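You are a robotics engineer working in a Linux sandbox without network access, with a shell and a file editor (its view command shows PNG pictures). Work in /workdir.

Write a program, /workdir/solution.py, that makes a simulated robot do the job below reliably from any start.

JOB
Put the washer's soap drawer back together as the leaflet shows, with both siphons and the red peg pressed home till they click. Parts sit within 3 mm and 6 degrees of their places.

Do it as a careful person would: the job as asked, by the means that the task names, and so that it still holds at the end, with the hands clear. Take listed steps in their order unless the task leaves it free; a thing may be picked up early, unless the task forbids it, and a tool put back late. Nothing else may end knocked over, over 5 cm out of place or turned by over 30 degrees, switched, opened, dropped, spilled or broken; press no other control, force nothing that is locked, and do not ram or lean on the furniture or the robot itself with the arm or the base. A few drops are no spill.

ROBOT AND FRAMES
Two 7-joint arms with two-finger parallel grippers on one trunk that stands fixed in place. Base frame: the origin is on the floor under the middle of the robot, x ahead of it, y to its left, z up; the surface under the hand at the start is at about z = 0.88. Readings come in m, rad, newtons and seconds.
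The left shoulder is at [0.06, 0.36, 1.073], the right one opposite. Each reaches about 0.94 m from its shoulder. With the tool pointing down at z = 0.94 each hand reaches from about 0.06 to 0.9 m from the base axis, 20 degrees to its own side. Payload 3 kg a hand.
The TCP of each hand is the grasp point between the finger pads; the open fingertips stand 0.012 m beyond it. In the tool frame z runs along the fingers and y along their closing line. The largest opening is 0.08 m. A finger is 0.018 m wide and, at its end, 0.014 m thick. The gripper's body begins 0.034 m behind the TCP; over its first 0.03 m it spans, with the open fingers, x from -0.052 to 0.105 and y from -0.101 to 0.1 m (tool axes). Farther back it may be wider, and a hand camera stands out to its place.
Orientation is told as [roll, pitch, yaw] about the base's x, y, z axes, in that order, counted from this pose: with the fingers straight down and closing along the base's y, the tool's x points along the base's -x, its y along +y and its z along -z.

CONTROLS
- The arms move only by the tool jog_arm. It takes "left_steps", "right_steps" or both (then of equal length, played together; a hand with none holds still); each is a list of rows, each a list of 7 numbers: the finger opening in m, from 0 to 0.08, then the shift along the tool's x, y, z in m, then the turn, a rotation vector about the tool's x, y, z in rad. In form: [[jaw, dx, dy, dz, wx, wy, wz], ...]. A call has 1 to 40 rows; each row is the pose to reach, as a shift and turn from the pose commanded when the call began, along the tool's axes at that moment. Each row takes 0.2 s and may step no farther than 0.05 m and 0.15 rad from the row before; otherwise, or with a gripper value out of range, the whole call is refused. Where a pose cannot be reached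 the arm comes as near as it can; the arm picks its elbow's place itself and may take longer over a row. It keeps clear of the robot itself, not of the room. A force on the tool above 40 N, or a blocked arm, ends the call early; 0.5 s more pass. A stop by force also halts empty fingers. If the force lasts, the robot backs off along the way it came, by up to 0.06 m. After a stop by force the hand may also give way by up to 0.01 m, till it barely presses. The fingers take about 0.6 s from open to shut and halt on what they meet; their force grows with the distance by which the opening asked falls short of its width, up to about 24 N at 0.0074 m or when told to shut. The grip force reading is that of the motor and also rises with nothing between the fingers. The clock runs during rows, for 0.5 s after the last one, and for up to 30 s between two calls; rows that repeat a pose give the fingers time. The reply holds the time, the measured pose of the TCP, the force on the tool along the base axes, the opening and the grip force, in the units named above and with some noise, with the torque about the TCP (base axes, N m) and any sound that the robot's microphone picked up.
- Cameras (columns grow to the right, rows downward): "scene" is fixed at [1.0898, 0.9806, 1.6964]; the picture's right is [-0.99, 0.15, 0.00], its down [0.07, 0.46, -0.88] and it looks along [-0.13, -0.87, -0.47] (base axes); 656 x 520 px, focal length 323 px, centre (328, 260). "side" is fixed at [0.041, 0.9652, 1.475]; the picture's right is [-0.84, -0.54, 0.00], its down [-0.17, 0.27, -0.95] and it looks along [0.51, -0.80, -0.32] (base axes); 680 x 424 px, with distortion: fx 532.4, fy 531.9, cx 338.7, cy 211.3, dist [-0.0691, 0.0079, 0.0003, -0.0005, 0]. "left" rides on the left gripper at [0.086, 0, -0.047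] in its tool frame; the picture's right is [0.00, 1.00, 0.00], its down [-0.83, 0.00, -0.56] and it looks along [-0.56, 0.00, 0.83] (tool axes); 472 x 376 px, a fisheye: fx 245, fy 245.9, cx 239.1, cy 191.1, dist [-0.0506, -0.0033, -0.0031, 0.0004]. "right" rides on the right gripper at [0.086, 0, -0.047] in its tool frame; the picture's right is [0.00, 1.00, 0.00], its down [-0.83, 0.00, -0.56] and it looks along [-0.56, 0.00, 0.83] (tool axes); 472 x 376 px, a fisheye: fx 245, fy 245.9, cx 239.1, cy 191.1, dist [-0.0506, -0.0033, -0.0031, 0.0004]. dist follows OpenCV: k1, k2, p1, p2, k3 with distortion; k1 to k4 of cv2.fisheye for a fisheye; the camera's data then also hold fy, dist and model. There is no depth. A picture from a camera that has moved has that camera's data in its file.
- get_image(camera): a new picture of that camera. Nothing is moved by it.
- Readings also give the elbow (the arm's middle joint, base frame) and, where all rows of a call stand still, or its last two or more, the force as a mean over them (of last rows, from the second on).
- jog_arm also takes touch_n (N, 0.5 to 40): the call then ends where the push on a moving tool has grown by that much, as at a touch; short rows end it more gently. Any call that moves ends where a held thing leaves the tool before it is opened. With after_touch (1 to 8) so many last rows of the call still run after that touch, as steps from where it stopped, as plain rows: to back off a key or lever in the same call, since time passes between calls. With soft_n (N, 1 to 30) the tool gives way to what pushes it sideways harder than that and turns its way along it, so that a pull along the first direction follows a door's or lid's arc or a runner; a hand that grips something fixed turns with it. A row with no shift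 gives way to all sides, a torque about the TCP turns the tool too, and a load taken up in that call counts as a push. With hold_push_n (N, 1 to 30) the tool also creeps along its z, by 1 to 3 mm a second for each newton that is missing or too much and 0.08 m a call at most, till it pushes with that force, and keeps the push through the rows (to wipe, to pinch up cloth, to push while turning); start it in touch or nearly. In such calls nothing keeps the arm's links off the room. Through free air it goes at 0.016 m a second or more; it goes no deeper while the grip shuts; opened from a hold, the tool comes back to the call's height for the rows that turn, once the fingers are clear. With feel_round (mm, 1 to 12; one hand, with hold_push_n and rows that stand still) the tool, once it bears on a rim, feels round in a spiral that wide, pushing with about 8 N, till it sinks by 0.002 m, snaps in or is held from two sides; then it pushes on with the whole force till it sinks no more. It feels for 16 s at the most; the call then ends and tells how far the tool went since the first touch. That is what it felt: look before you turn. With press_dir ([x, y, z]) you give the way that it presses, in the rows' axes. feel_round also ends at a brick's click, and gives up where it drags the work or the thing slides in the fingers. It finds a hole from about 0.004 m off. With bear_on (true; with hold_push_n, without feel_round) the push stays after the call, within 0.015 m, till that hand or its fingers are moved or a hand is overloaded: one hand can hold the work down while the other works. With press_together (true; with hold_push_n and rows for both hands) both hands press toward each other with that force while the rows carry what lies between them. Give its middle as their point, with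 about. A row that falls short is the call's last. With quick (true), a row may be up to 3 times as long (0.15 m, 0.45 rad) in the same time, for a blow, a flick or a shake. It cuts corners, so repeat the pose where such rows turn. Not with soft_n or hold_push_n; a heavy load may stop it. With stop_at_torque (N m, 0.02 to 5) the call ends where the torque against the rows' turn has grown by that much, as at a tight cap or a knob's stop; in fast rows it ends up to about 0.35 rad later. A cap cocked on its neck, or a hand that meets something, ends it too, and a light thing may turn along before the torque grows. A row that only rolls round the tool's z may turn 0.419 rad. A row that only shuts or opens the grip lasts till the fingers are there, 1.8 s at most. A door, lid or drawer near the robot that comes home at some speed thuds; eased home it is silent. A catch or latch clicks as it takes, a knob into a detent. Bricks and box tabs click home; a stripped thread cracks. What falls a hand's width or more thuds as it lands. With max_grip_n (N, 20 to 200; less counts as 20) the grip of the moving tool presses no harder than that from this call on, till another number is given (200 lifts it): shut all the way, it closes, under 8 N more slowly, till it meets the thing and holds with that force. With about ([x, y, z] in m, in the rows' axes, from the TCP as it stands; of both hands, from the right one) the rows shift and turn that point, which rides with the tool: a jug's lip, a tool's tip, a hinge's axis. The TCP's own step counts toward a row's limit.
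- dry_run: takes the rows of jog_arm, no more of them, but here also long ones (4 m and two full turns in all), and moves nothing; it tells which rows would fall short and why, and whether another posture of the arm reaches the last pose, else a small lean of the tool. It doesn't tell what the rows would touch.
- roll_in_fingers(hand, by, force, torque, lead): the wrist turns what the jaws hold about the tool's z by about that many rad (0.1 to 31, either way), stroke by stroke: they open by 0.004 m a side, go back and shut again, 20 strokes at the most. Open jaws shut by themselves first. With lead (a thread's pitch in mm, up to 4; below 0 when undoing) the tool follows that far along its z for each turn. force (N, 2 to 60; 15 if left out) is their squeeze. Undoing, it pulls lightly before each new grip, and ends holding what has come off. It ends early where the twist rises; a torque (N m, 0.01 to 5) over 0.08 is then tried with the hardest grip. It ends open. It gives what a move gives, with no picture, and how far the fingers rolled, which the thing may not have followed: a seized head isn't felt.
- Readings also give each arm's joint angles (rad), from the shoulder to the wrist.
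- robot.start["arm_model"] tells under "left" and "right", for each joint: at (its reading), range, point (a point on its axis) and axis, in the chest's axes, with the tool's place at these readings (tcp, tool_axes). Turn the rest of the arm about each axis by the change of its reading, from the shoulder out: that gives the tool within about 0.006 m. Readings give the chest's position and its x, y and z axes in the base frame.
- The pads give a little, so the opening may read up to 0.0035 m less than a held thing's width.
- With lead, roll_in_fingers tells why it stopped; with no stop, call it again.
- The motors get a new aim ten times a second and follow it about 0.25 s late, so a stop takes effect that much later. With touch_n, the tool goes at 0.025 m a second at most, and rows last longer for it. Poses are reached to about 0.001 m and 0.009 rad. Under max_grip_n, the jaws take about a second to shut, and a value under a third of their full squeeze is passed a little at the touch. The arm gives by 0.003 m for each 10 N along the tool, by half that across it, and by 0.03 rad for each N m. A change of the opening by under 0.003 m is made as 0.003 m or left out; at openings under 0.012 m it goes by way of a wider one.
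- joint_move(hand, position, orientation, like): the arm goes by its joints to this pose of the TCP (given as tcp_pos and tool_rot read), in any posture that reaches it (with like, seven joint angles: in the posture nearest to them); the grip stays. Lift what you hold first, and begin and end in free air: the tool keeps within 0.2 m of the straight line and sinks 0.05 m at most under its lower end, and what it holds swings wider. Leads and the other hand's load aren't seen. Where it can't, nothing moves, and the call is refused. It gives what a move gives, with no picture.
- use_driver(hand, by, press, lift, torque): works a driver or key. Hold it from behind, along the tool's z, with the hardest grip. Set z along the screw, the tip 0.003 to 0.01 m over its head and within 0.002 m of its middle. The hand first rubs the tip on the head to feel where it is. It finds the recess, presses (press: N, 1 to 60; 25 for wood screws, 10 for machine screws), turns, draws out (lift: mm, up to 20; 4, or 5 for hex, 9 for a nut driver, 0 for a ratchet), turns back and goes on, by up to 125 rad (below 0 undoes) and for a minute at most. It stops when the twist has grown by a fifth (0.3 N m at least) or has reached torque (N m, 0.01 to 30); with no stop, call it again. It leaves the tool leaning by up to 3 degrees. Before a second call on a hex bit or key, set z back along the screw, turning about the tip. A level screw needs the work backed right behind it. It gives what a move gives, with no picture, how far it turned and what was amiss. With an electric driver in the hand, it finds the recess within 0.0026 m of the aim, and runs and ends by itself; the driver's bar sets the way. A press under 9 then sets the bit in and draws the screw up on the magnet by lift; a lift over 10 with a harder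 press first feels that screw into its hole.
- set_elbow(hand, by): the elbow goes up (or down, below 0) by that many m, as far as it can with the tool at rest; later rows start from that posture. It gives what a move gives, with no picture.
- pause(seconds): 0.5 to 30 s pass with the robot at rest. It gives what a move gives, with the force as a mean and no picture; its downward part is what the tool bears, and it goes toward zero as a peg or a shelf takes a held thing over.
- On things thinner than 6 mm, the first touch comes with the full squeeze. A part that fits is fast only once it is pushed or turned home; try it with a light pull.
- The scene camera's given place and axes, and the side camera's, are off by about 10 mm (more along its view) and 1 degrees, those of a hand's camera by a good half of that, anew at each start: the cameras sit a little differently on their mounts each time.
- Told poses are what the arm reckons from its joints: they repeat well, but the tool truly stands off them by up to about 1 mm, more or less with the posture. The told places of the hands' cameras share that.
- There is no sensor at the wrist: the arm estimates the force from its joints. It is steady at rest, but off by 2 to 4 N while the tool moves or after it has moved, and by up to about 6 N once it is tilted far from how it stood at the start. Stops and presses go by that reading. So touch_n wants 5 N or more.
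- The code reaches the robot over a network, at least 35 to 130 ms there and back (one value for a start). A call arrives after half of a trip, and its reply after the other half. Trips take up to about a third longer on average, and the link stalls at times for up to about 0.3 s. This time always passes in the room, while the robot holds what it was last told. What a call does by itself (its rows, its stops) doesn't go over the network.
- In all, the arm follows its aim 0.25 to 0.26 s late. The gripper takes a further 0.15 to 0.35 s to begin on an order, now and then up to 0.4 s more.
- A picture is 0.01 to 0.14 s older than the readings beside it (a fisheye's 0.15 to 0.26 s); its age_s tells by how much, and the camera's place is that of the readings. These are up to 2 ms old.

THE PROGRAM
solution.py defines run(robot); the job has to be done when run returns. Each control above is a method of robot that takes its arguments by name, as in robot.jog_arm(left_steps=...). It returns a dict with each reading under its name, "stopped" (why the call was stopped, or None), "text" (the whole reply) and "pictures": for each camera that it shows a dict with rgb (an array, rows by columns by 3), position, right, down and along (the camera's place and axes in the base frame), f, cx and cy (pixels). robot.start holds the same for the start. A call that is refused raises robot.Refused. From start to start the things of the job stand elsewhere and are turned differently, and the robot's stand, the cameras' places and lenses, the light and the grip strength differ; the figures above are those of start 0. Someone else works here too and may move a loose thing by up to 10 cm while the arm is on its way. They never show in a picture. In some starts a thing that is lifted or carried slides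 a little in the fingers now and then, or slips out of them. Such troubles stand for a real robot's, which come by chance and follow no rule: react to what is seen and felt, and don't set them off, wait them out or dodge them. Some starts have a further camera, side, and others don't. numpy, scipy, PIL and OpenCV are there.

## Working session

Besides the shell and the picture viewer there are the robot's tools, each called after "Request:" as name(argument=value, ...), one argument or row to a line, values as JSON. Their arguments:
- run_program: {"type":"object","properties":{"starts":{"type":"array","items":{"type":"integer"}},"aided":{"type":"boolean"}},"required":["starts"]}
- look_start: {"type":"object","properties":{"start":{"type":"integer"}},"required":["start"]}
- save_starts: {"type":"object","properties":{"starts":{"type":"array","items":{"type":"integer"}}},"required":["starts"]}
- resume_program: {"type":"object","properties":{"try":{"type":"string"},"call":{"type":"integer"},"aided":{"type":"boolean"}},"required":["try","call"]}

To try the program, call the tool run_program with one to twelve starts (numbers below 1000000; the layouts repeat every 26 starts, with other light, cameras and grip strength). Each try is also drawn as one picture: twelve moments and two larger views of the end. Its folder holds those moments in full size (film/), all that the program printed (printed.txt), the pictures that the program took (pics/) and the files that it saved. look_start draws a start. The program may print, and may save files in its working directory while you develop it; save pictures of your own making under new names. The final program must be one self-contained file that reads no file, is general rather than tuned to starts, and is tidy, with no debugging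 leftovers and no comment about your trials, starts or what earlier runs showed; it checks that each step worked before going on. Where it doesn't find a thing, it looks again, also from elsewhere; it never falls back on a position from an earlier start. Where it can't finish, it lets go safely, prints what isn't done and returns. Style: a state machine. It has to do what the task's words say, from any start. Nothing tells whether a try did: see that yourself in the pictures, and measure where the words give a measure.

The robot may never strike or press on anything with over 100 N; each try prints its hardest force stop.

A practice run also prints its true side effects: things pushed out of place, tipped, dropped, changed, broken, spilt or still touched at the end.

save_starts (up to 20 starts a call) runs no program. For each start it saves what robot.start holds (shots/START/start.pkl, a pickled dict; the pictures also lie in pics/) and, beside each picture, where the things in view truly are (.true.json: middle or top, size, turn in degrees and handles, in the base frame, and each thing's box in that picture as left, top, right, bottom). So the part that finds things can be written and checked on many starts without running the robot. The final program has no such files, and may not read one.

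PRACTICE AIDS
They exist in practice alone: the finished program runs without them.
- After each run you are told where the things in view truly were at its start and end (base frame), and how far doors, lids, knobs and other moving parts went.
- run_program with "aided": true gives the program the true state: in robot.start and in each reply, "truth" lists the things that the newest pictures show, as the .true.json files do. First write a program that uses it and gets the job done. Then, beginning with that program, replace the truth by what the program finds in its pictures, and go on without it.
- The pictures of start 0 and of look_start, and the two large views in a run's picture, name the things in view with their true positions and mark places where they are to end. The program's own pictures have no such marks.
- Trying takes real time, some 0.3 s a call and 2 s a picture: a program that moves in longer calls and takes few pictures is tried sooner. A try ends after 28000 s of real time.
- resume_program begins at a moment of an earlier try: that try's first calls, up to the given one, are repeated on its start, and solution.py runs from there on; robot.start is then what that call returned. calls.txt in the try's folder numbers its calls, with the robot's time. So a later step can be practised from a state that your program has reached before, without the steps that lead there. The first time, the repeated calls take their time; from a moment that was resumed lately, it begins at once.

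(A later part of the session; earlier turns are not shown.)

```bash
cd /workdir && sed -n 400,900p solution.py
```

```text
                + pinches(2, 39, (-7, 7, -7, 7, 19.5, 19.5), [(0, 0, 19.5)], 1.0, step=360)
                + pinches(2, 39, (-8, 8, -8, 8, 19.5, 19.5), [(-8, 0, 19.5), (8, 0, 19.5)], UNSURE, step=360)
                + skewed(19.5, 39, 9.5), bored=True)


def plate(colour):
    return Kind(colour, Shape(boxes=[(-1.9, 1.9, -28.45, 28.45, 0, 42), (-1.9, 1.9, -13.6, 13.6, 42, 59.7)]), 2,
                pinches(0, 4, (0, 0, -13, 13, 40, 60), [(0, 0, 53)])
                + pinches(0, 4, (0, 0, -13, 13, 15, 60), [(0, 0, 45), (0, 0, 37)])
                + pinches(0, 4, (0, 0, -28, 28, 0, 42), [(0, 20, 32), (0, 20, 10), (0, 0, 8)], 0.5, step=30)
                + pinches(1, 57, (-2, 2, 0, 0, 0, 42), [(0, 0, 12), (0, 0, 30), (5, 0, 12), (5, 0, 30)], 0.8)
                + pinches(2, 60, (-2, 2, -13, 13, 30, 30), [(0, 0, 30), (5, 0, 30)], 1.2), racks=RACKS)


BEAKER = Kind("teal", Shape(turned=[(0, 0, [(0, 16.8), (28, 18.9), (55, 20.9), (55, 17.8), (30, 16)])]), 24,
              [row for z in (12, 28, 49) for row in pinches(1, 34.8 + z * 0.145, (-3, 3, 0, 0, 0, 55), [(0, 0, z)])])
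COVER = Kind("pink", Shape(boxes=[(-30, 30, -31.4, 31.4, 8, 11), (-15.5, 15.5, -2.6, 2.6, 11, 26)]
                           + both_sides([(-26.5, 26.5, 25.6, 28.6, 0, 8)])), 2,
             pinches(1, 6, (-15, 15, 0, 0, 11, 26), [(0, 0, 23), (9, 0, 23)])
             + pinches(0, 60, (0, 0, -31, 31, 8, 11), [(0, 0, 9.5), (0, 18, 9.5)], 1.0)
             + pinches(1, 63, (-30, 30, 0, 0, 8, 11), [(0, 0, 9.5), (18, 0, 9.5)], 1.0)
             + pinches(2, 3, (16, 30, -24, 24, 9.5, 9.5), [(25, 0, 9.5)], 0.8, step=30))
PEG = Kind("red", Shape(turned=[(0, 0, [(0, 2.3), (2.5, 3.5), (12, 3.5), (12, 8.9), (31.7, 8.9), (35, 7.3)])]), 24,
           pinches(1, 18, (-2, 2, 0, 0, 12, 32), [(0, 0, 18), (0, 0, 23), (0, 0, 28)])
           + pinches(1, 7, (-2, 2, 0, 0, 0, 12), [(0, 0, 0.5), (0, 0, 2), (0, 0, 4.5)], 0.3) + skewed(21, 35, 9))
FRONT = Kind("black", Shape(boxes=[(0, 7, -72, 72, 0, 64), (7, 19, -44, 44, 43, 53.5), (-8, 0, -33, 33, 46, 52)]
                            + both_sides([(-8, 0, 27, 33, 0, 46), (-8, -5, 18.8, 27, 0, 46)]), step=3.5), 1,
             pinches(0, 7, (3.5, 3.5, -72, 72, 53, 64), [(3.5, y, 61) for y in (-25, 0, 25)])
             + pinches(0, 7, (3.5, 3.5, -72, 72, 0, 64), [(3.5, y, z) for y in (-60, 60) for z in (12, 32, 54)], 1.0, step=30)
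             + pinches(2, 64, (0, 7, -72, 72, 32, 32), [(3.5, y, 32) for y in (-20, 0, 20)], 0.3)
             + pinches(2, 64, (0, 7, -72, 72, 32, 32), [(3.5, y, 32) for y in (-55, -38, 38, 55)], 0.8)
             + pinches(1, 66, (-8, 0, 0, 0, 0, 52), [(-7, 0, 18), (-7, 0, 36)], 0.3)
             + pinches(2, 10.5, (7, 19, -44, 44, 48.2, 48.2), [(16, y, 48.2) for y in (-32, 0, 32)], 0.5),
             racks=[(247.5, 80)], shiny=[(7, 19, -44, 44, 43, 53.5)])


class Part:
    """A part of the job: its seat in the drawer, and what is known of it.

    Above the seat (all in mm), it meets its guide at `entry`, is sure to be in it below `inside`,
    and is let go at `release`. Seen farther to the side than `slack`, it is not in its guide.
    """

    def __init__(self, name, kind, seat, entry, inside, slack, release=0, clicks=False):
        self.name, self.kind, self.shape, self.slack, self.clicks = name, kind, kind.shape, slack * MM, clicks
        self.seat, self.entry, self.inside, self.release = pose(np.array(seat) * MM), entry * MM, inside * MM, release * MM
        self.hover = max((RIM + 7) * MM - self.seat[2, 3], self.entry + 7 * MM)
        self.pose, self.bore = None, 0.0
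        self.holder, self.grasp, self.known_hold = None, None, None
        self.clicked, self.done = False, False
        self.presses, self.misfits, self.setbacks = 0, 0, 0

    def relabel(self, by):
        """Notes the same hold anew, for the part's frame turned into one in which it looks alike."""
        self.grasp.tools, self.known_hold = by @ self.grasp.tools, by @ self.known_hold


def leaflet_steps():
    divider = plate("grey")
    return [Part("softener siphon", siphon("purple"), (-75, -31, 4.5), 25, 14, 3, 9, clicks=True),
            Part("bleach siphon", siphon("yellow"), (60, -31, 4.5), 25, 14, 3, 9, clicks=True),
            Part("first divider", divider, (0, -31, 4), 42, 13, 4),
            Part("second divider", divider, (40, 31, 4), 42, 13, 4),
            Part("fluff sieve", plate("green"), (-80, 31, 4), 42, 13, 4),
            Part("liquid gate", plate("blue"), (-20, 31, 4), 42, 13, 4),
            Part("measuring beaker", BEAKER, (78, 31, 4), 7, 1.8, 3),
            Part("softener cover", COVER, (-78, -31, 38), 8, 4.5, 2.4),
            Part("release peg", PEG, (-125, 0, 18.5), 11.5, 9, 3, 5.5, clicks=True),
            Part("drawer front", FRONT, (122, 0, 0), 46, 14, 5)]

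# ---------------------------------------------------------------------------
# Pictures, and fitting shapes to their edges
# ---------------------------------------------------------------------------

def within(value, low, high, soft):
    return np.clip(np.minimum(value - low, high - value) / soft + 0.5, 0, 1)


# Hue from and to (degrees) in the light, the same in the shade, where the wood tinges things, and the least saturation.
HUES = {"pink": ((305, 354), (331, 357), 0.2), "red": ((-5, 15), (-5, 15), 0.48), "yellow": ((41, 66), (39, 66), 0.5),
        "green": ((72, 152), (68, 148), 0.28), "teal": ((160, 201), (150, 201), 0.28), "blue": ((206, 238), (206, 242), 0.28),
        "purple": ((250, 290), (250, 328), 0.25)}


def colour_match(rgb, colour, on_drawer):
    """How well each pixel shows the colour, from 0 to 1. In front of the drawer, grey has to be darker to count."""
    hue, saturation, value = np.moveaxis(cv2.cvtColor(rgb / np.float32(255), cv2.COLOR_RGB2HSV), -1, 0)
    if colour in HUES:
        lit, shaded, least = HUES[colour]
        shade = np.clip((0.6 - value) / 0.2, 0, 1)
        low, high = [a + (b - a) * shade for a, b in zip(lit, shaded)]
        least = least * np.clip((1.15 - value) / 0.4, 0.5, 1)
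        return within((hue - low + 90) % 360 - 90, 0, high - low, 4) * within(saturation, least, 2, 0.1) * (value > 0.02)
    warmth = (rgb[..., 0] - rgb[..., 2]) / (rgb.max(-1) + 1)
    plain = within(saturation + 0.3 * value, -1, 0.41, 0.08)
    if colour == "grey":
        return plain * within(value, 0.13, np.where(on_drawer, 0.3, 0.72), 0.06) * within(warmth, -0.15, 1, 0.06)
    dark = within(value, -1, np.where(on_drawer, 0.22, 0.32), 0.06) * within(saturation * value, -1, 0.08, 0.02)
    return np.maximum(dark, plain * within(value, 0, 0.6, 0.1) * within(warmth, -0.25, 0.1, 0.06) * ~on_drawer)


class View:
    """A picture of a hand's camera.

    frame is the camera's pose, hides is what may stand in its way, support is how well it bears out the drawer's pose.
    """

    def __init__(self, picture, hand):
        self.hand = hand
        self.rgb = np.asarray(picture["rgb"])
        self.smooth = cv2.GaussianBlur(self.rgb.astype(np.float32), (0, 0), 0.6)
        self.focal = np.array([picture["f"], picture.get("fy", picture["f"])])
        self.centre = np.array([picture["cx"], picture["cy"]])
        self.bend = np.array(picture.get("dist", np.zeros(4)), float)[:4]
        u, _, vt = np.linalg.svd(np.array([picture["right"], picture["down"], picture["along"]], float).T)
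        self.told = pose(picture["position"], u @ vt)
        self.frame = self.told
        self.hides, self.support = Boxes.join([]), np.nan
        self._white, self._on_drawer, self._on_wood, self._tints = None, None, None, {}

    @property
    def eye(self):
        return self.frame[:3, 3]

    def _bent(self, angle):
        square = angle * angle
        return angle * (1 + square * np.polyval(self.bend[::-1], square))

    def pixels(self, points):
        local = (points - self.eye) @ self.frame[:3, :3]
        off = size(local[..., :2])[..., None] + 1e-12
        angle = np.minimum(np.arctan2(off, local[..., 2:]), 1.4)
        return self.centre + self.focal * self._bent(angle) * local[..., :2] / off

    def rays(self, pixels):
        flat = (pixels - self.centre) / self.focal
        off = size(flat)[..., None] + 1e-12
        angle = off.copy()
        for _ in range(8):
            angle += off - self._bent(angle)
        return np.concatenate([np.sin(angle) * flat / off, np.cos(angle)], -1) @ self.frame[:3, :3].T

    def inside(self, pixels):
        limit = np.array(self.rgb.shape[1::-1]) - 4
        return np.all((pixels > 3) & (pixels < limit), -1) & (size((pixels - self.centre) / self.focal) < 0.96)

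    def clear(self, points, others=None):
        """Whether neither the robot nor those other boxes stand between the camera and each point."""
        rays = self.eye - points
        return Boxes.join([self.hides, others]).depth(points, unit(rays)) > size(rays)

    def sample(self, image, pixels):
        pixels = pixels.astype(np.float32)
        return cv2.remap(image, pixels[..., 0], pixels[..., 1], cv2.INTER_LINEAR, borderMode=cv2.BORDER_REPLICATE)

    def set_backdrop(self, white, drawer, foreign):
        """Notes the camera's colour cast, and which pixels show the drawer and which the bare bench."""
        rows, columns = self.rgb.shape[:2]
        pixels = np.mgrid[1.5:rows:4, 1.5:columns:4][::-1].transpose(1, 2, 0)
        rays = self.rays(pixels).reshape(-1, 3)
        on_drawer = np.isfinite(BODY.solid.grown(2 * MM).at(drawer).depth(self.eye, rays))
        on_wood = (np.isfinite(TABLE.at(drawer).depth(self.eye, rays)) & self.inside(pixels).ravel()
                   & np.isinf(Boxes.join([self.hides, foreign]).depth(self.eye, rays)))
        self._on_drawer, self._on_wood = [cv2.resize(np.uint8(mask).reshape(pixels.shape[:2]), (columns, rows)) > 0
                                          for mask in (on_drawer, on_wood)]
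        self._white, self._tints = np.float32(white), {}

    def tint(self, colour):
        """How well each pixel shows that colour. Grey and black away from the wood tell nothing: 0.5."""
        if colour not in self._tints:
            match = colour_match(self.smooth / self._white, colour, self._on_drawer)
            self._tints = {colour: np.float32(match if colour in HUES else np.where(self._on_wood, match, np.minimum(match, 0.5)))}
        return self._tints[colour]


class Edges:
    """The points of a shape's edges that a view shows, and where the picture has them."""

    def __init__(self, view, shape, t, reach, others=None, colour=None, creases=True):
        self.view = view
        toward = unit(spot(inverse(t), view.eye) - shape.points)
        a, b = np.sum(toward * shape.face_a, 1), np.sum(toward * shape.face_b, 1)
        outline = a * b < 0
        pick = np.nonzero(outline | (shape.sharp & (np.minimum(a, b) > 0) & creases))[0]
        pick = pick[np.abs(np.sum(toward[pick] * shape.along[pick], 1)) < 0.97]
        pick = pick[view.inside(view.pixels(apply(t, shape.points[pick])))]
        pick = pick[np.isinf(shape.core.depth(shape.points[pick], toward[pick]))]
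        pick = pick[view.clear(apply(t, shape.points[pick] + toward[pick] * MM), others)]
        outward = unit(shape.face_a[pick] + shape.face_b[pick])
        if not creases:
            free = np.isinf(shape.core.depth(shape.points[pick] + outward * MM, -toward[pick]))
            pick, outward = pick[free], outward[free]
        self.index, self.points = pick, shape.points[pick]
        self.normal, self.found, self.weight = np.zeros((len(pick), 2)), np.zeros((len(pick), 2)), np.zeros(len(pick))
        if len(pick):
            pixels = view.pixels(apply(t, self.points))
            along = unit(view.pixels(apply(t, self.points + 0.1 * MM * shape.along[pick])) - pixels)
            self.normal = along[:, ::-1] * (-1, 1)
            out = view.pixels(apply(t, self.points + 0.1 * MM * outward)) - pixels
            self.normal *= np.where(np.sum(out * self.normal, 1) < 0, -1, 1)[:, None]
            self._search(pixels, along, reach, colour, outline[pick] & (not creases))

    def _search(self, pixels, along, reach, colour, bordering):
        steps = np.arange(-reach - 2, reach + 2.01, 0.25)
        line = pixels[:, None] + steps[:, None] * self.normal[:, None]
        profile = sum(self.view.sample(self.view.smooth, line + k * along[:, None]) for k in (-1, 0, 1)) / 3
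        slope = size(profile[:, 4:] - profile[:, :-4])[:, 5:-5]
        steps, middle = steps[8:-8], slope[:, 1:-1]
        score = middle * (middle >= slope[:, :-2]) * (middle > slope[:, 2:]) * np.exp(-0.5 * (steps / reach) ** 2)
        if colour:
            tint = self.view.sample(self.view.tint(colour), line)
            step = np.clip((tint[:, :-16] - tint[:, 16:] - 0.1) / 0.4, 0, 1)
            score *= np.where(bordering[:, None], step, 1)
        rows, best = np.arange(len(pixels)), score.argmax(1)
        before, peak, after = slope[rows, best], slope[rows, best + 1], slope[rows, best + 2]
        offset = steps[best] + 0.25 * np.clip(0.5 * (before - after) / (before - 2 * peak + after - 1e-9), -1, 1)
        self.found = pixels + offset[:, None] * self.normal
        self.weight = np.clip((score[rows, best] - 4) / 10, 0, 1)

    def misses(self, t):
        return np.sum((self.view.pixels(apply(t, self.points)) - self.found) * self.normal, -1)

    def system(self, t, tolerance):
        """Normal equations for a small shift and turn of t along its own axes."""
        miss = self.misses(t)
        slopes = (self.misses(t @ nudge(np.eye(6) * 1e-5)) - miss) / 1e-5
        weight = self.weight / (1 + (miss / tolerance) ** 2) ** 2 / EDGE_NOISE ** 2
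        return (slopes * weight) @ slopes.T, (slopes * weight) @ miss


EDGE_NOISE = 0.8


class Fit:
    """A shape's pose, fitted to the edges in some views, starting from and held near a guess.

    The spread tells how far the pose may differ from the guess: six numbers along and about the axes of
    the frame `about` (the shape's own if not given); play adds to it in the shape's own frame.
    support is the share of edge points that agree; crosswise counts those whose edges run across the shape's x.
    """

    def __init__(self, views, shape, guess, spread, about=None, reaches=(4, 2.5, 1.5, 1.5), start=None, play=(0,) * 6, **how):
        link = np.eye(4) if about is None else inverse(guess) @ about
        carry = np.zeros((6, 6))
        carry[:3, :3] = carry[3:, 3:] = link[:3, :3]
        carry[:3, 3:] = np.cross(link[:3, 3], link[:3, :3].T).T
        prior = np.linalg.inv(carry @ np.diag(np.square(spread)) @ carry.T + np.diag(np.square(play)))
        self.pose = guess if start is None else start
        for reach in reaches:
            self.edges = [Edges(view, shape, self.pose, reach, **how) for view in views]
            for _ in range(3):
                systems = [e.system(self.pose, max(0.6, reach * 0.6)) for e in self.edges]
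                self.knowledge = sum((s[0] for s in systems), np.zeros((6, 6)))
                pull = sum(s[1] for s in systems) + prior @ difference(guess, self.pose)
                self.pose = self.pose @ nudge(-np.linalg.solve(self.knowledge + prior, pull))
        agree = np.concatenate([(np.abs(e.misses(self.pose)) < 0.9) * (e.weight > 0.3) for e in self.edges] + [[]])
        self.count = len(agree)
        self.support = agree.sum() / max(self.count, 1)
        self.crosswise = agree @ np.concatenate([np.abs(shape.along[e.index, 0]) < 0.5 for e in self.edges] + [[]])



# ---------------------------------------------------------------------------
# Finding the drawer, and the cameras' places on the hands
# ---------------------------------------------------------------------------

def drawer_guesses(view):
    """Places where the picture, laid flat at the height of the rim, shows a pale box with wood all round."""
    cell = 5 * MM
    x, y = np.meshgrid(np.arange(0.2, 1.15, cell), np.arange(-0.75, 0.75, cell))
    points = np.stack([x, y, np.full_like(x, BOARD_TOP + RIM * MM)], -1)
    pixels = view.pixels(points)
    seen = (view.inside(pixels) & view.clear(points.reshape(-1, 3)).reshape(x.shape)).astype(np.float32)
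    red, _, blue = np.moveaxis(view.sample(view.smooth, pixels), -1, 0)
    warmth = (red - blue) / (red + blue + 1)
    wood = np.median(warmth[(seen > 0) & (x < 0.8)])
    warmth = np.where(red + blue > 70, np.abs(warmth - wood + 0.2), 0.1).clip(0, 0.2).astype(np.float32)

    def mean(mask):
        mask = (mask / mask.sum()).astype(np.float32)
        share = cv2.filter2D(seen, -1, mask)
        return np.where(share > 0.5, cv2.filter2D(warmth * seen, -1, mask) / (share + 1e-6), np.nan)

    across = np.arange(-36, 37) * cell / MM
    yaws, scores = np.arange(0, 180, 5) * DEG, []
    for yaw in yaws:
        u = across * math.cos(yaw) + across[:, None] * math.sin(yaw)
        v = across[:, None] * math.cos(yaw) - across * math.sin(yaw)
        beyond = np.maximum(np.abs(u) - 113, np.abs(v) - 63)
        sides = [mean((beyond > 0) & (beyond < 50) & side) for side in (u > 113, u < -113, v > 63, v < -63)]
        scores.append(np.min(sides, 0) + np.mean(sides, 0) - 3 * mean(beyond < 0))
    scores, guesses = np.nan_to_num(np.array(scores), nan=-1), []
    for _ in range(3):
        k, *best = np.unravel_index(scores.argmax(), scores.shape)
        place = np.array([x[tuple(best)], y[tuple(best)], BOARD_TOP])
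        guesses += [pose(place, turn(EZ * (yaws[k] + flip))) for flip in (0, math.pi)]
        scores[:, np.hypot(x - place[0], y - place[1]) < 0.05] = -1
    return guesses


def fit_drawer(view, guess, doubts):
    """The best fit of the drawer in one picture, from starting points ever farther from the guess."""
    spread = (0.02, 0.02, 0.01, 0.015, 0.015, 0.1)
    fits = [Fit([view], BODY, guess, spread, reaches=(5, 3, 2, 1.5))]
    for doubt in doubts:
        if max(fit.support for fit in fits) < 0.8:
            fits += [Fit([view], BODY, guess @ pose((x, y, 0)), spread, reaches=(6, 4, 3, 2, 1.5))
                     for x, y in itertools.product((-doubt, 0, doubt), repeat=2) if x or y]
    return max(fits, key=lambda fit: fit.support)


def find_drawer(views):
    """The drawer's fit in each of the pictures, where all of them together show it best."""
    best = max((fit_drawer(view, guess, [9 * MM]) for view in views for guess in drawer_guesses(view)),
               key=lambda fit: fit.support)
    ways = [[fit_drawer(view, guess, [6 * MM, 14 * MM]) for view in views] for guess in (best.pose, best.pose @ ABOUT_TURN)]
    return max(ways, key=lambda fits: sum(fit.support for fit in fits))


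class Calibration:
    """The drawer's pose and each camera's place on its hand, from all pictures of the drawer so far."""

    ARM_ERROR = np.array([0.5 * MM] * 3 + [0.0015] * 3)
    SPREAD = np.concatenate([[0.05, 0.05, 0.3 * MM, 0.001, 0.001, 0.3]] + [[0.004, 0.004, 0.008] + [0.01] * 3] * 2)

    def __init__(self, guess):
        self.level = pose([*guess[:2, 3], BOARD_TOP], axes_from(EZ, guess[:3, 0]))
        self.values, self.sights = np.zeros(18), []

    def _poses(self, values):
        drawer, *mounts = nudge(values.reshape(3, 6))
        return self.level @ drawer, dict(zip(HANDS, mounts))

    @property
    def drawer(self):
        return self._poses(self.values)[0]

    @property
    def mounts(self):
        return self._poses(self.values)[1]

    def add(self, view, fit):
        doubt = np.linalg.inv(fit.knowledge + np.eye(6)) + np.diag(self.ARM_ERROR ** 2)
        self.sights.append((view.hand, view.told, inverse(view.frame) @ fit.pose, np.linalg.cholesky(np.linalg.inv(doubt)).T))
        self.values = least_squares(self._misses, self.values, loss="soft_l1", f_scale=3, x_scale=self.SPREAD).x

    def _misses(self, values):
        drawer, mounts = self._poses(values)
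        return np.concatenate([values / self.SPREAD] + [weight @ difference(told @ mounts[hand] @ seen, drawer)
                                                        for hand, told, seen, weight in self.sights])


def white_of(view, drawer):
    """The camera's colour cast, from how it shows the white drawer."""
    points = np.random.default_rng(0).uniform((-0.1, -0.05, 0.045), (0.1, 0.05, 0.046), (400, 3))
    colours = view.sample(view.smooth, view.pixels(apply(drawer, points))[None])[0] + 1
    colours = colours[np.argsort(colours.max(1))[40:240]]
    return np.median(colours / colours.mean(1, keepdims=True), 0)


def fit_leaflet(views, drawer, others):
    """The leaflet's pose, from the outline of its face."""
    guess = drawer @ LEAFLET_GUESS
    fits = [Fit(views, LEAFLET_SHEET, guess @ LEAFLET_FACE, (0.03, 0.03, 0.001, 0.002, 0.002, 0.08), about=guess,
                start=guess @ nudge((x, y, 0, 0, 0, yaw)) @ LEAFLET_FACE, reaches=(10, 6, 3, 2), others=others)
            for x, y, yaw in itertools.product((-0.012, 0, 0.012), (-0.012, 0, 0.012), (-0.05, 0.02))]
    best = max(fits, key=lambda fit: fit.support)
    return best.pose @ inverse(LEAFLET_FACE), best.support


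# ---------------------------------------------------------------------------
# Finding a part by its colour and outline
# ---------------------------------------------------------------------------

def coloured_spots(views, kind, drawer, others, count):
    """Points over the bench at which all the views that can see them show the part's colour."""
    rng = np.random.default_rng(0)
    points = [np.zeros((0, 3))]
    for view in views:
        pixels = np.argwhere(view.tint(kind.colour) > 0.6)[:, ::-1].astype(float)
        pixels = rng.permutation(pixels[view.inside(pixels)])[:3000]
        rays = view.rays(pixels)
        heights = BOARD_TOP + rng.uniform(-8, 60, len(rays)) * MM
        some = view.eye + rays * ((heights - view.eye[2]) / np.minimum(rays[:, 2], -0.05))[:, None]
        some = some[WORKPLACE.at(drawer).distance(some)[:, 0] < 0]
        points.append(some[view.clear(some, others)][:400])
    points = np.concatenate(points)
    if not len(points):
        return []
    shown, hidden = np.zeros(len(points)), np.zeros(len(points))
    for view in views:
        pixels = view.pixels(points)
        seen = view.inside(pixels) & view.clear(points, others)
        tint = view.sample(view.tint(kind.colour), pixels[None])[0]
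        shown, hidden = shown + seen * tint, hidden + seen * (1 - tint)
    merit, spots = (shown / (shown + hidden + 1)) ** 4, []
    best = np.argsort(-merit)[:1200]
    points, merit = points[best], merit[best]
    apartness = size(points[:, None] - points) / kind.shape.radius
    while len(spots) < count and merit.max() > 0.02:
        group = apartness[np.argmax(merit * np.sqrt((apartness < 0.8) @ merit))] < 0.8
        spots.append(np.average(points[group], 0, merit[group]))
        merit[group | (size(points - spots[-1]) < kind.shape.radius)] = 0
    return spots


def telling_views(views, point, others, count):
    """The views that show the surroundings of a point from nearest and from the most different sides."""
    around = point + np.random.default_rng(0).normal(size=(30, 3)) * 8 * MM
    around[:, 2] = np.maximum(around[:, 2], point[2])
    worth = np.array([np.mean(view.inside(view.pixels(around)) & view.clear(around, others))
                      / max(size(view.eye - point), 0.12) for view in views])
    ways, chosen = unit(np.array([view.eye for view in views]) - point), []
    while len(chosen) < count and worth.max() > 0.2:
        k = worth.argmax()
        chosen.append(views[k])
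        worth *= np.clip(size(ways - ways[k]) / 0.6, 0.3, 1)
        worth[k] = 0
    return chosen


class Silhouette:
    """Rays of some views round a point, each marked by whether it shows the part's colour."""

    def __init__(self, views, kind, point, others, count=350):
        rng = np.random.default_rng(0)
        self.kind, rows = kind, [(np.zeros((0, 3)),) * 2 + (np.zeros(0),) * 3]
        for view in views:
            tint = view.tint(kind.colour)
            scale = view.focal[0] * kind.shape.radius / size(view.eye - point)
            pixels = view.pixels(point) + rng.uniform(-1.7, 1.7, (8000, 2)) * scale
            pixels = pixels[view.inside(pixels)]
            if len(pixels) < count:
                continue
            near = view.sample(cv2.blur(tint, (int(scale / 3) | 1,) * 2), pixels[None])[0]
            chance = 0.12 + np.minimum(near * 4, 1)
            chance *= min(count / chance.sum(), 1)
            pick = rng.random(len(pixels)) < chance
            rays = view.rays(pixels[pick])
            rows.append((np.tile(view.eye, (len(rays), 1)), rays, view.sample(tint, pixels[None, pick])[0], 1 / chance[pick],
                         Boxes.join([view.hides, others]).depth(view.eye, rays)))
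        self.origins, self.rays, self.tints, self.weights, self.free = map(np.concatenate, zip(*rows))

    def _hits(self, poses):
        free = np.minimum(self.free, self.kind.shiny.at(poses).depth(self.origins, self.rays) - MM)
        return self.kind.shape.solid.at(poses).depth(self.origins, self.rays) < free

    def score(self, poses):
        return self._hits(poses) @ (self.weights * (2 * self.tints - 1))

    def share(self, t):
        """How much of the part's image at that pose has its colour."""
        weights = self._hits(t) * self.weights
        return weights @ self.tints / (weights.sum() + 20)


def likely_poses(silhouette, kind, point):
    """Poses round a point that match the silhouette: the best ones, and the best turned over in every way."""
    rng = np.random.default_rng(0)
    centred = pose(-kind.shape.middle)

    def improved(poses, spread, tries):
        steps = rng.normal(size=(len(poses), tries, 6)) * spread * np.array([kind.shape.radius] * 3 + [0.8] * 3)
        steps[:, ::2, 3:] = 0
        steps[:, 0] = 0
        trials = poses[:, None] @ nudge(steps)
        scores = silhouette.score(trials @ centred)
        return trials[np.arange(len(poses)), scores.argmax(1)], scores.max(1)

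    def quarters(turns):
        return turn(np.array(turns) * math.pi / 2)

    lying = quarters([(0, 0, 0), (2, 0, 0), (0, 1, 0), (0, -1, 0), (1, 0, 0), (-1, 0, 0)])[:3 if kind.round else 6]
    axes = (spins(24)[:, None, :3, :3] @ lying).reshape(-1, 3, 3)
    poses = pose(point, np.concatenate([axes, Rotation.random(60 if kind.round else 150, random_state=rng).as_matrix()]))
    scores = silhouette.score(poses @ centred)
    for count, spread in ((24, 0.2), (16, 0.16), (10, 0.13), (6, 0.1), (4, 0.08), (3, 0.06), (3, 0.05)):
        poses, scores = improved(poses[unlike(poses, scores, kind, count)], spread, 200 // count)
    over = quarters([(2, 0, 0)] if kind.round else [(1, 0, 0), (2, 0, 0), (3, 0, 0), (0, 2, 0), (0, 0, 2)])
    poses = np.concatenate([poses, poses[scores.argmax()] @ pose(axes=over)])
    for spread in (0.1, 0.07, 0.05, 0.035, 0.025, 0.02):
        poses, scores = improved(poses, spread, 25)
    return list(poses[unlike(poses, scores, kind, 5)] @ centred)


def apart(a, b, kind):
    """The distance and the angle between poses of a part, its symmetry aside."""
    distance = size(spot(a, kind.shape.middle) - spot(b, kind.shape.middle))
    if kind.round:
        return distance, np.arccos(np.clip(np.sum(a[..., :3, 2] * b[..., :3, 2], -1), -1, 1))
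    return distance, size(difference(a[..., None, :, :], b[..., None, :, :] @ kind.spins)[..., 3:]).min(-1)


def levelled(t, kind):
    """The same pose, but a round part spun so that its y is level."""
    return pose(t[:3, 3], axes_from(t[:3, 2], EZ + 0.01 * EX)) if kind.round else t


def settled(t, shape, bench):
    """A resting part's pose, raised out of the bench where the fit has sunk it in."""
    sunk = -BENCH.distance(apply(inverse(bench) @ t, shape.points)).min()
```

```bash
cd /workdir && sed -n 900,1400p solution.py
```

```text
    sunk = -BENCH.distance(apply(inverse(bench) @ t, shape.points)).min()
    return raised(t, np.clip(sunk - 0.2 * MM, 0, 3 * MM))


def unlike(poses, scores, kind, count):
    left, keep = np.argsort(-scores), []
    while len(left) and len(keep) < count:
        keep.append(left[0])
        left = left[apart(poses[left], poses[left[0]], kind)[1] > 0.45]
    return np.array(keep)


def fit_part(views, kind, guess, others, spread=(0.005,) * 3 + (0.12,) * 3, about=None, reach=5):
    """A part's fit near a guess: by all its edges at once, or by its outline first if that does better."""
    about = guess @ pose(kind.shape.middle) if about is None else about
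    rough = Fit(views, kind.shape, guess, spread, about, reaches=(reach, reach * 0.6, 2.5), others=others,
                colour=kind.colour, creases=False)
    return max((Fit(views, kind.shape, guess, spread, about, reaches=(2, 1.5), others=others, start=start)
                for start in (rough.pose, guess)), key=lambda fit: fit.support)


def unrest(kind, poses, others):
    """How far a part at these poses is from resting on something without being sunk in it, from 0 to 1."""
    sunk = -kind.shape.core.at(poses).gap(others)
    afloat = kind.shape.solid.at(poses).gap(others)
    return np.clip((np.maximum(sunk, afloat) - 2 * MM) / (8 * MM), 0, 1)


def search_part(views, kind, point, others, hints):
    """The best fit of a resting part near a point, with its merit (about 1.6 for a true one), or None."""
    views = telling_views(views, point, others, 4)
    if len(views) < 2:
        return None, 0
    silhouette = Silhouette(views, kind, point, others)
    guesses = likely_poses(silhouette, kind, point)
    guesses += [hint for hint in hints if size(spot(hint, kind.shape.middle) - point) < kind.shape.radius]
    fits = [fit_part(views, kind, guess, others) for guess in guesses]
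    poses = np.array([fit.pose for fit in fits])
    scores = silhouette.score(poses)
    marks = np.array([fit.support * (fit.count > 20) for fit in fits]) - 0.6 * unrest(kind, poses, others)
    expected = sum(0.15 * (apart(poses, hint, kind)[0] < 4 * MM) * (apart(poses, hint, kind)[1] < 0.2) for hint in hints)
    k = np.argmax(scores / max(scores.max(), 1) + marks + expected + 0.06 * (poses[:, 2, 2] > 0.98))
    return fits[k], silhouette.share(poses[k]) + marks[k]


def outline_at(views, kind, t, others):
    """Like search_part, but close to one pose and by the edges alone, for a colour that the light has changed."""
    views = telling_views(views, spot(t, kind.shape.middle), others, 4)
    if len(views) < 2:
        return None, 0
    fit = fit_part(views, kind, t, others, (2 * MM,) * 3 + (0.04,) * 3, reach=4)
    return fit, (fit.support + 0.55) * (fit.count > 100)


def bore_evidence(view, t, others):
    """Above 0 where the view bears out which end of a siphon is the open one, below 0 where it speaks against it."""
    angles = np.arange(16) * math.pi / 8
    circle = np.stack([np.cos(angles), np.sin(angles), 0 * angles], 1)
    evidence = 0.0
    for end, z in ((1, 0), (-1, 39)):
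        points = apply(t, (np.concatenate([circle * radius for radius in (1.5, 3.5, 7)]) + z * EZ) * MM)
        toward = view.eye - points.mean(0)
        pixels = -end * unit(toward) @ t[:3, 2] * view.focal[0] * 5 * MM / size(toward)
        if pixels > 1.5 and np.all(view.inside(view.pixels(points)) & view.clear(points + unit(toward) * 3 * MM, others)):
            light = view.sample(view.smooth, view.pixels(points)[None])[0].max(-1)
            share = np.percentile(light[:32], 25) / (np.median(light[32:]) + 1)
            evidence += end * pixels ** 2 * np.clip(0.72 - share, -0.25, 0.25)
    return evidence


def colour_share(view, kind, t, others):
    """How much of what the view would show of a part at that pose has its colour."""
    points = apply(t, kind.shape.filling)
    pixels = view.pixels(points)
    seen = view.inside(pixels) & view.clear(points, Boxes.join([others, kind.shiny.at(t)]))
    return (view.sample(view.tint(kind.colour), pixels[None])[0] @ seen + 2) / (seen.sum() + 3)


# ---------------------------------------------------------------------------
# The arms: kinematics and ways that keep clear of things
# ---------------------------------------------------------------------------

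class Arm:
    """One arm's kinematics. Joint angles are (..., 7) arrays."""

    EASY = np.array([0.0, 0.2, 0.0, 1.7, 0.0, 1.2, -0.785])
    STRAIN = np.array([0.25, 0.25, 0.45, 0.15, 0.12, 0.15, 0.04])

    def __init__(self, start, hand):
        model = start["arm_model"][hand]
        chest = pose(start["chest position"], np.array(start["chest axes"]).T)
        self.at = np.array(model["at"])
        self.points = apply(chest, np.array(model["point"]))
        self.axes = unit(np.array(model["axis"])) @ chest[:3, :3].T
        x, _, z = np.array(model["tool_axes"])
        self.tool_at = chest @ pose(model["tcp"], axes_from(z, x))
        self.low, self.high = np.array(model["range"]).T + np.array([[0.06], [-0.06]])
        self.low[[1, 3]], self.high[[3, 5]] = (-1.0, 0.58), (2.75, 2.5)
        self.skew = np.cross(np.eye(3), self.axes[:, None])
        self.limbs = self._limbs(-SIDE[hand] * self.axes[5])
        self._gather_postures()

    def _limbs(self, inward):
        """Boxes round the upper arm, elbow, forearm and wrist, with the joint that moves each. The forearm bulges inward."""
        shoulder, upper, elbow, wrist, flange = self.points[[1, 2, 3, 4, 6]]
        along = self.axes[4] * np.sign(self.axes[4] @ (wrist - elbow))
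        up = -self.tool_at[:3, 2]
        limbs = [(2, upper, upper - shoulder, self.axes[3], [(-62, 62, -70, 70, -320, 40)]),
                 (3, elbow, along, self.axes[3], [(-140, 58, -115, 115, -58, 125)]),
                 (4, wrist, along, inward, [(-58, 58, -58, 70, -265, -140), (-40, 40, 35, 118, -200, 0), (-53, 53, 10, 131, -55, 53)]),
                 (5, wrist, up, self.axes[5], [(-50, 50, -58, 58, -52, 50), (44, 133, -52, 52, -52, 84)])]
        return [(joint, Boxes.spanning(spans).at(pose(origin, axes_from(z, np.cross(y, z)))))
                for joint, origin, z, y, spans in limbs]

    def _gather_postures(self):
        """A stock of postures over the bench, from which the search for joint angles begins."""
        rng = np.random.default_rng(0)
        q = self.EASY + rng.normal(size=(120000, 7)) * (0.7, 0.6, 0.6, 0.6, 1.2, 0.8, 2.0)
        q = q[np.all((q > self.low) & (q < self.high), 1)]
        tools = np.concatenate([self.tool(some) for some in np.array_split(q, 20)])
        keep = (tools[:, 0, 3] > 0.25) & (np.abs(tools[:, 2, 3] - 1.1) < 0.35) & (tools[:, 2, 2] < 0.6)
        self.postures = q[keep]
        self.index = cKDTree(self._key(tools[keep]))

    @staticmethod
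    def _key(tools):
        return np.concatenate([spot(tools, [0, 0, -0.2]), 0.25 * tools[:, :3, 2], 0.1 * tools[:, :3, 0]], 1)

    def chain(self, q):
        """How each link is displaced from where the model has it: (..., 7, 4, 4)."""
        angle = (q - self.at)[..., None, None]
        axes = np.eye(3) + np.sin(angle) * self.skew + (1 - np.cos(angle)) * (self.skew @ self.skew)
        links = pose(self.points - (axes @ self.points[..., None])[..., 0], axes)
        for k in range(1, 7):
            links[..., k, :, :] = links[..., k - 1, :, :] @ links[..., k, :, :]
        return links

    def tool(self, q):
        return self.chain(q)[..., 6, :, :] @ self.tool_at

    def boxes(self, q):
        links = self.chain(q)
        return Boxes.join([boxes.at(links[..., joint, :, :]) for joint, boxes in self.limbs])

    def strain(self, q):
        room = np.minimum(q - self.low, self.high - q)
        return (q - self.EASY) ** 2 @ self.STRAIN + np.sum(np.maximum(0.3 - room, 0) ** 2, -1) * 8

    def solve(self, goals, q, rounds=5, ease=None):
        """Joint angles for the goals (n, 4, 4) by least motion from q, and whether they get there.

        With ease, the spare joint is used to take the strain off the posture.
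        """
        q = np.array(q, float)
        for k in range(rounds + 1):
            links = self.chain(q)
            tools = links[:, 6] @ self.tool_at
            error = np.concatenate([goals[:, :3, 3] - tools[:, :3, 3],
                                    0.3 * turn_vector(goals[:, :3, :3] @ tools[:, :3, :3].transpose(0, 2, 1))], 1)
            if k == rounds:
                return q, size(error) < 0.5 * MM
            axes = (links[..., :3, :3] @ self.axes[..., None])[..., 0]
            points = (links[..., :3, :3] @ self.points[..., None])[..., 0] + links[..., :3, 3]
            slopes = np.concatenate([np.cross(axes, tools[:, None, :3, 3] - points), 0.3 * axes], 2)
            wish = np.zeros_like(q)
            if ease is not None and k < rounds - 3:
                wish = (ease * self.STRAIN * (self.EASY - q) + 0.7 * np.maximum(self.low + 0.3 - q, 0)
                        - 0.7 * np.maximum(q - self.high + 0.3, 0))
            square = slopes.transpose(0, 2, 1) @ slopes + (1e-5 + 0.02 * np.sum(error ** 2, 1))[:, None, None] * np.eye(6)
            rest = error - np.einsum("nij,ni->nj", slopes, wish)
            step = wish + (slopes @ np.linalg.solve(square, rest[..., None]))[..., 0]
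            q = np.clip(q + step / np.maximum(np.abs(step).max(1, keepdims=True) / 0.5, 1), self.low, self.high)

    def postures_for(self, goals, count):
        """Several postures for each goal, from relaxed to as they come: (n, count, 7), and which are valid."""
        seeds = self.postures[self.index.query(self._key(goals), range(1, count + 1))[1]]
        ease = np.tile(np.where(np.arange(count) < 2, 1.5, 0.05), len(goals))[:, None]
        q, ok = self.solve(np.repeat(goals, count, 0), seeds.reshape(-1, 7), 10, ease)
        return q.reshape(-1, count, 7), ok.reshape(-1, count)

    def swung(self, goals, q):
        """Postures for the goals with the elbow swung to either side of where it is in q, and which are valid."""
        swings = np.linspace(-1.6, 1.6, 17)[:, None] * np.array([-0.4, 0, 1, 0, -1, 0, 0])
        seeds = q[:, None] + swings + 0.4 * np.abs(swings[:, 2:3]) * np.eye(7)[1]
        q, ok = self.solve(np.repeat(goals, len(swings), 0), seeds.reshape(-1, 7).clip(self.low, self.high), 14)
        return q.reshape(seeds.shape), ok.reshape(seeds.shape[:2])

    def follow(self, tools, q):
        """The postures that the arm takes along lines of poses (n, steps, 4, 4) from q, and which get through."""
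        path, ok = [], np.ones(len(q), bool)
        for k in range(tools.shape[1]):
            q, there = self.solve(tools[:, k], q, 3)
            path.append(q)
            ok &= there
        return np.stack(path, 1), ok


class Space:
    """The room that one arm has among fixed boxes, with its hand as `boxes` (tool frame, with any load)."""

    LIMB_MARGIN = 6 * MM
    LIMB_ROUNDING = 35 * MM
    TRAVEL_MARGIN = 10 * MM

    def __init__(self, arm, boxes, fixed):
        self.arm, self.boxes, self.fixed = arm, boxes, fixed

    def limb_gap(self, q):
        return self.arm.boxes(q).grown(-self.LIMB_ROUNDING).gap(self.fixed, 0.07) - self.LIMB_ROUNDING - self.LIMB_MARGIN

    def gap(self, q):
        return np.minimum(self.boxes.at(self.arm.tool(q)).gap(self.fixed), self.limb_gap(q))

    def _passable(self, a, b, ends):
        """Which straight ways from postures a to b (n, 7) are free; near the ends (posture, gap) less will do."""
        ok = np.ones(len(a), bool)
        count = int(np.max(np.abs(a - b) @ (0.8, 0.8, 0.5, 0.5, 0.25, 0.25, 0.12), initial=0) / 0.025) + 3
        shares = np.linspace(0, 1, count)
        coarse = np.gcd(np.arange(count) + 6, 12)
        for some in (shares[coarse == 12], shares[coarse == 4], shares[coarse % 4 > 0]):
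            q = a[ok, None] + some[:, None] * (b - a)[ok, None]
            need = np.full(q.shape[:2], self.TRAVEL_MARGIN)
            for end, gap in ends:
                need = np.minimum(need, gap - 0.5 * MM + 0.02 * np.abs(q - end).max(-1))
            ok[ok] = np.all(self.gap(q) >= need, 1) if ok.any() else False
        return ok

    def way(self, start, goal, detours):
        """Postures that lead from start to goal without touching anything, by one of the detours if it is free; or None."""
        ends = [(q, float(self.gap(q))) for q in (start, goal)]
        for vias in [*detours, []]:
            way = np.array([start, *vias, goal])
            if self._passable(way[:-1], way[1:], ends).all():
                return way
        rng = np.random.default_rng(1)
        trees = [[[start]], [[goal]]]
        for attempt in range(4):
            share = rng.uniform(-0.15, 1.15, (60, 1)).clip(0, 1)
            vias = start + share * (goal - start) + rng.normal(size=(60, 7)) * 0.15 * attempt
            lifted = self.arm.tool(vias)
            lifted[:, :3, 3] += rng.normal(size=(60, 3)) * 0.03 + rng.uniform(0.03, 0.25, (60, 1)) * EZ
            vias = self.arm.solve(lifted, vias.clip(self.arm.low, self.arm.high))[0]
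            vias = vias[self.gap(vias) > self.TRAVEL_MARGIN]
            joined = []
            for tree in trees if len(vias) else []:
                tips = np.array([branch[-1] for branch in tree])
                nearest = (size(vias[:, None] - tips) + np.array([0.3 * len(b) for b in tree])).argmin(1)
                free = self._passable(tips[nearest], vias, ends)
                joined.append({k: tree[nearest[k]] + [vias[k]] for k in np.nonzero(free)[0]})
                tree += joined[-1].values()
            ways = [joined[0][k] + joined[1][k][-2::-1] for k in joined[0] if k in joined[1]] if joined else []
            if ways:
                return min(ways, key=lambda way: size(np.diff(way, axis=0)).sum())
        return None


# ---------------------------------------------------------------------------
# The robot's controls
# ---------------------------------------------------------------------------

class Setback(Exception):
    """A step did not go as planned; the job looks at things anew and tries again."""


class Refusal(Setback):
    pass


class Rig:
    """Moves and pictures in terms of poses.

    mount corrects where each camera sits on its hand. drift corrects where a hand truly is, as its
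    last picture of the drawer showed; it holds until the arm next goes elsewhere.
    """

    SQUEEZE = 26

    def __init__(self, robot):
        self.robot, self.reply = robot, robot.start
        self.arms = {hand: Arm(robot.start, hand) for hand in HANDS}
        self.order = {hand: WIDE_OPEN for hand in HANDS}
        self.mount = {hand: np.eye(4) for hand in HANDS}
        self.drift = {hand: np.eye(4) for hand in HANDS}
        self.sounds = ""

    def told(self, hand):
        axes = Rotation.from_euler("xyz", self.reply[hand + "_tool_rot"]).as_matrix() @ TOOL_DOWN
        return pose(self.reply[hand + "_tcp_pos"], axes)

    def tool(self, hand):
        return self.drift[hand] @ self.told(hand)

    def joints(self, hand):
        return np.array(self.reply[hand + "_joint angles"])

    def opening(self, hand):
        return self.reply[hand + "_gripper_width"]

    def force(self, hand):
        return np.array(self.reply[hand + "_contact_force"])

    def _call(self, control, **arguments):
        try:
            self.reply = control(**arguments)
        except self.robot.Refused as refusal:
            raise Refusal(f"the robot refused a move: {refusal}")
        self.sounds += str(self.reply.get("heard") or "")
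        return self.reply["stopped"]

    def rows(self, hand, steps, **options):
        """Runs rows of shifts and turns along the tool's axes. Returns why they stopped or must not go on, if so."""
        rows = [[float(self.order[hand])] + [float(value) for value in step] for step in steps]
        stopped = self._call(self.robot.jog_arm, **{hand + "_steps": rows}, **options)
        leaning = re.search(r"leant on something, up to (\d+) N", self.reply["text"])
        return stopped or (leaning[0] if leaning and int(leaning[1]) > 8 else None)

    def line(self, hand, goal, pace, within=1.2 * MM, **options):
        """Goes straight to the goal, by pace metres a row, and makes up for a shortfall. Returns why it stopped, if it did."""
        stalls = 0
        for _ in range(4):
            whole = difference(self.tool(hand), goal)
            count = max(1, math.ceil(size(whole[:3]) / pace), math.ceil(size(whole[3:]) / min(8 * pace, 0.12)))
            stopped = self.rows(hand, np.arange(1, min(count, 40) + 1)[:, None] / count * whole, **options)
            stalls += size(difference(self.tool(hand), goal)[:3]) > 0.8 * size(whole[:3])
            if stopped or self.near(hand, goal, within) or stalls > 1:
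                break
        return stopped

    def slide(self, hand, goal, pace, within=1.2 * MM, **options):
        stopped = self.line(hand, goal, pace, within, **options)
        if stopped or not self.near(hand, goal, 4 * MM):
            raise Setback(f"the {hand} hand did not get through: {stopped or 'out of reach'}")

    def push(self, hand, way, farthest, force):
        """Pushes along a direction (base axes) in small steps, till it bears that force or has gone that far."""
        start, rest = self.tool(hand), self.force(hand)
        step = np.concatenate([way @ start[:3, :3] * MM, np.zeros(3)])
        for _ in range(25):
            bearing = (rest - self.force(hand)) @ way
            if bearing > force or (self.tool(hand) - start)[:3, 3] @ way > farthest:
                return
            if self.rows(hand, np.arange(1, np.clip((force - bearing) // 3, 1, 5) + 1)[:, None] * step):
                return

    def feel_down(self, hand, force, reach):
        """Bears straight down and feels round, that far, for a way in."""
        self.rows(hand, np.zeros((3, 6)), hold_push_n=force, feel_round=reach / MM, press_dir=(-self.tool(hand)[2, :3]).tolist())

    def heard_click(self):
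        """Whether something has clicked since this was last asked."""
        sounds, self.sounds = self.sounds, ""
        return "snap" in sounds or "click" in sounds

    def near(self, hand, goal, within):
        miss = difference(self.tool(hand), goal)
        return size(miss[:3]) < within and size(miss[3:]) < 10 * within

    def grip(self, hand, opening):
        if abs(self.order[hand] - min(opening, WIDE_OPEN)) > 0.1 * MM:
            self.order[hand] = min(opening, WIDE_OPEN)
            self.rows(hand, np.zeros((1, 6)), max_grip_n=self.SQUEEZE)
            self.rest()
        return self.opening(hand)

    def rest(self):
        self._call(self.robot.pause, seconds=0.5)

    def swing(self, hand, way, goal):
        """Goes by the joints through these postures to the goal, in pieces that bend little. False if refused."""
        self.drift[hand] = np.eye(4)
        stops = []
        for a, b in zip(way, way[1:]):
            count = max(1, math.ceil(np.max(np.abs(b - a) * (1.2, 1.2, 1.2, 1.2, 1, 1, 0.4))))
            stops += [a + (b - a) * k / count for k in range(1, count + 1)]
        for q, tool in zip(stops, [*self.arms[hand].tool(np.array(stops))[:-1], goal]):
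            angles = Rotation.from_matrix(tool[:3, :3] @ TOOL_DOWN).as_euler("xyz")
            try:
                stopped = self._call(self.robot.joint_move, hand=hand, position=tool[:3, 3].tolist(),
                                     orientation=angles.tolist(), like=q.tolist())
            except Refusal:
                return False
            if stopped or not self.near(hand, tool, 6 * MM):
                raise Setback(f"the {hand} arm did not get through: {stopped or 'out of reach'}")
        return True

    def picture(self, hand):
        self.rest()
        view = View(self.robot.get_image(camera=hand)["pictures"][hand], hand)
        view.frame = self.drift[hand] @ view.told @ self.mount[hand]
        other = OTHER[hand]
        view.hides = Boxes.join([Boxes.join([fingers(self.opening(hand)), PALM]).at(self.tool(hand)),
                                 hand_boxes(self.opening(other)).at(self.tool(other)), self.arms[other].boxes(self.joints(other))])
        return view


# ---------------------------------------------------------------------------
# What is known of the bench
# ---------------------------------------------------------------------------

class Scene:
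    """Where the drawer, the leaflet and the parts are, and the pictures since anything was last moved.

    unknown covers what has not been looked at yet; the hands keep out of it.
    """

    UNSEEN = Boxes.spanning([(250, 1500, -1500, 1500, 0, 1200)])
    DRAWER_PLAY = np.array([1.5 * MM, 1.5 * MM, 0, 0, 0, 0.008])
    LOOK_GREY = {"grey": 3 * MM, "black": 8 * MM}

    def __init__(self, rig):
        self.rig, self.parts, self.views = rig, leaflet_steps(), []
        self.bench = self.drawer = self.leaflet = self.unknown = None
        self.white, self.sure, self.misses = {}, False, 0

    def place_drawer(self, drawer, sure):
        """Notes the drawer's pose. Unless it is sure, the bench may yet lie the other way round."""
        self.bench, self.drawer, self.leaflet, self.sure = drawer, drawer, drawer @ LEAFLET_GUESS, sure
        around = Boxes.join([WORKPLACE, FURNITURE, LEAFLET.grown(30 * MM).at(LEAFLET_GUESS)])
        self.unknown = Boxes.join([around.at(drawer), None if sure else around.at(drawer @ ABOUT_TURN)])

    def settle_views(self):
        """Once the cameras are known: sets the first pictures right, and takes the colour casts and the leaflet from them."""
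        for view in self.views:
            view.frame = view.told @ self.rig.mount[view.hand]
            self.register(view, np.eye(4))
        self.white = {hand: np.median([white_of(view, self.drawer) for view in self.views if view.hand == hand], 0) for hand in HANDS}
        leaflet, support = fit_leaflet(self.views, self.drawer, Boxes.join([BODY.solid, FURNITURE]).at(self.drawer))
        if support > 0.3:
            self.leaflet, self.unknown = leaflet, WORKPLACE.at(self.bench)
        for view in self.views:
            view.set_backdrop(self.white[view.hand], self.drawer, self.furniture())

    def furniture(self):
        return Boxes.join([FURNITURE.at(self.bench), LEAFLET.at(self.leaflet)])

    def things(self, without=None):
        """Everything on the bench but that part, and but what the hands hold."""
        if self.bench is None:
            return self.UNSEEN
        resting = [part.shape.solid.at(part.pose) for part in self.parts
                   if part is not without and part.pose is not None and not part.holder]
        return Boxes.join([BODY.solid.at(self.drawer), Boxes.join([FITTINGS, BENCH]).at(self.bench), self.furniture()] + resting)

    def load(self, hand):
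        return next((part for part in self.parts if part.holder == hand), None)

    def hand(self, hand):
        """The boxes of a hand and its load, in the tool's frame."""
        part = self.load(hand)
        return Boxes.join([hand_boxes(self.rig.opening(hand)), part and part.shape.solid.at(inverse(part.grasp.tools))])

    def limb(self, hand):
        return Boxes.join([self.rig.arms[hand].boxes(self.rig.joints(hand)), self.hand(hand).at(self.rig.tool(hand))])

    def held_pose(self, part):
        return self.rig.tool(part.holder) @ inverse(part.grasp.tools)

    def goal(self, part):
        return self.drawer @ part.seat

    def holds(self, part):
        """Whether the fingers still stand as far apart as when they took the part."""
        opening = self.rig.opening(part.holder)
        return opening > max(0.4 * part.grasp.widths - 2 * MM, 1 * MM)

    def register(self, view, drift, follow=False):
        """Moves a view's frame so that it shows the drawer where that is, if it shows enough of it.

        The drawer has some play in its corner blocks; with follow, part of the mismatch is put down to that.
        Along the drawer, a few crosswise edge points are easily mistaken, and count for little.
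        """
        loads = [part.shape.solid.at(self.held_pose(part) if part.holder else part.pose)
                 for part in self.parts if part.pose is not None]

        def fitted(x, y):
            return Fit([view], BODY, drift @ self.drawer, [MM] * 3 + [0.003] * 3, view.frame, (3, 2, 1.5),
                       self.drawer @ pose((x, y, 0)), self.DRAWER_PLAY, others=Boxes.join(loads + [self.furniture()]))

        fit = fitted(0, 0)
        if fit.count > 80 and fit.support < 0.8:
            other = max((fitted(x, y) for x, y in itertools.product((-2.2 * MM, 2.2 * MM), repeat=2)), key=lambda f: f.support)
            fit = other if other.support > fit.support + 0.05 else fit
        if fit.count > 80 and fit.support > 0.55:
            doubt = np.clip((36 - fit.crosswise) / 24, 0, 1)
            fit.pose = fit.pose @ pose(doubt * difference(fit.pose, drift @ self.drawer)[0] * EX)
            if follow and fit.count > 250 and fit.support > 0.65:
                moved = difference(self.drawer, inverse(drift) @ fit.pose) * (1, 1, 0, 0, 0, 1)
                self.move_drawer(moved * (0.8 if size(moved[:2]) + 0.1 * abs(moved[5]) > 2.2 * MM else 0.3))
            view.frame = self.drawer @ inverse(fit.pose) @ view.frame
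        return fit

    def move_drawer(self, by):
        self.drawer = self.drawer @ nudge(by)
        for part in self.parts:
            if part.done:
                part.pose = self.goal(part)

    def refind_drawer(self, view):
        guesses = [guess for guess in [self.drawer] + drawer_guesses(view) if guess[:3, 0] @ self.drawer[:3, 0] > 0]
        fit = max((fit_drawer(view, guess, [6 * MM, 14 * MM]) for guess in guesses), key=lambda fit: fit.support)
        if fit.support > 0.6 and fit.count > 150:
```

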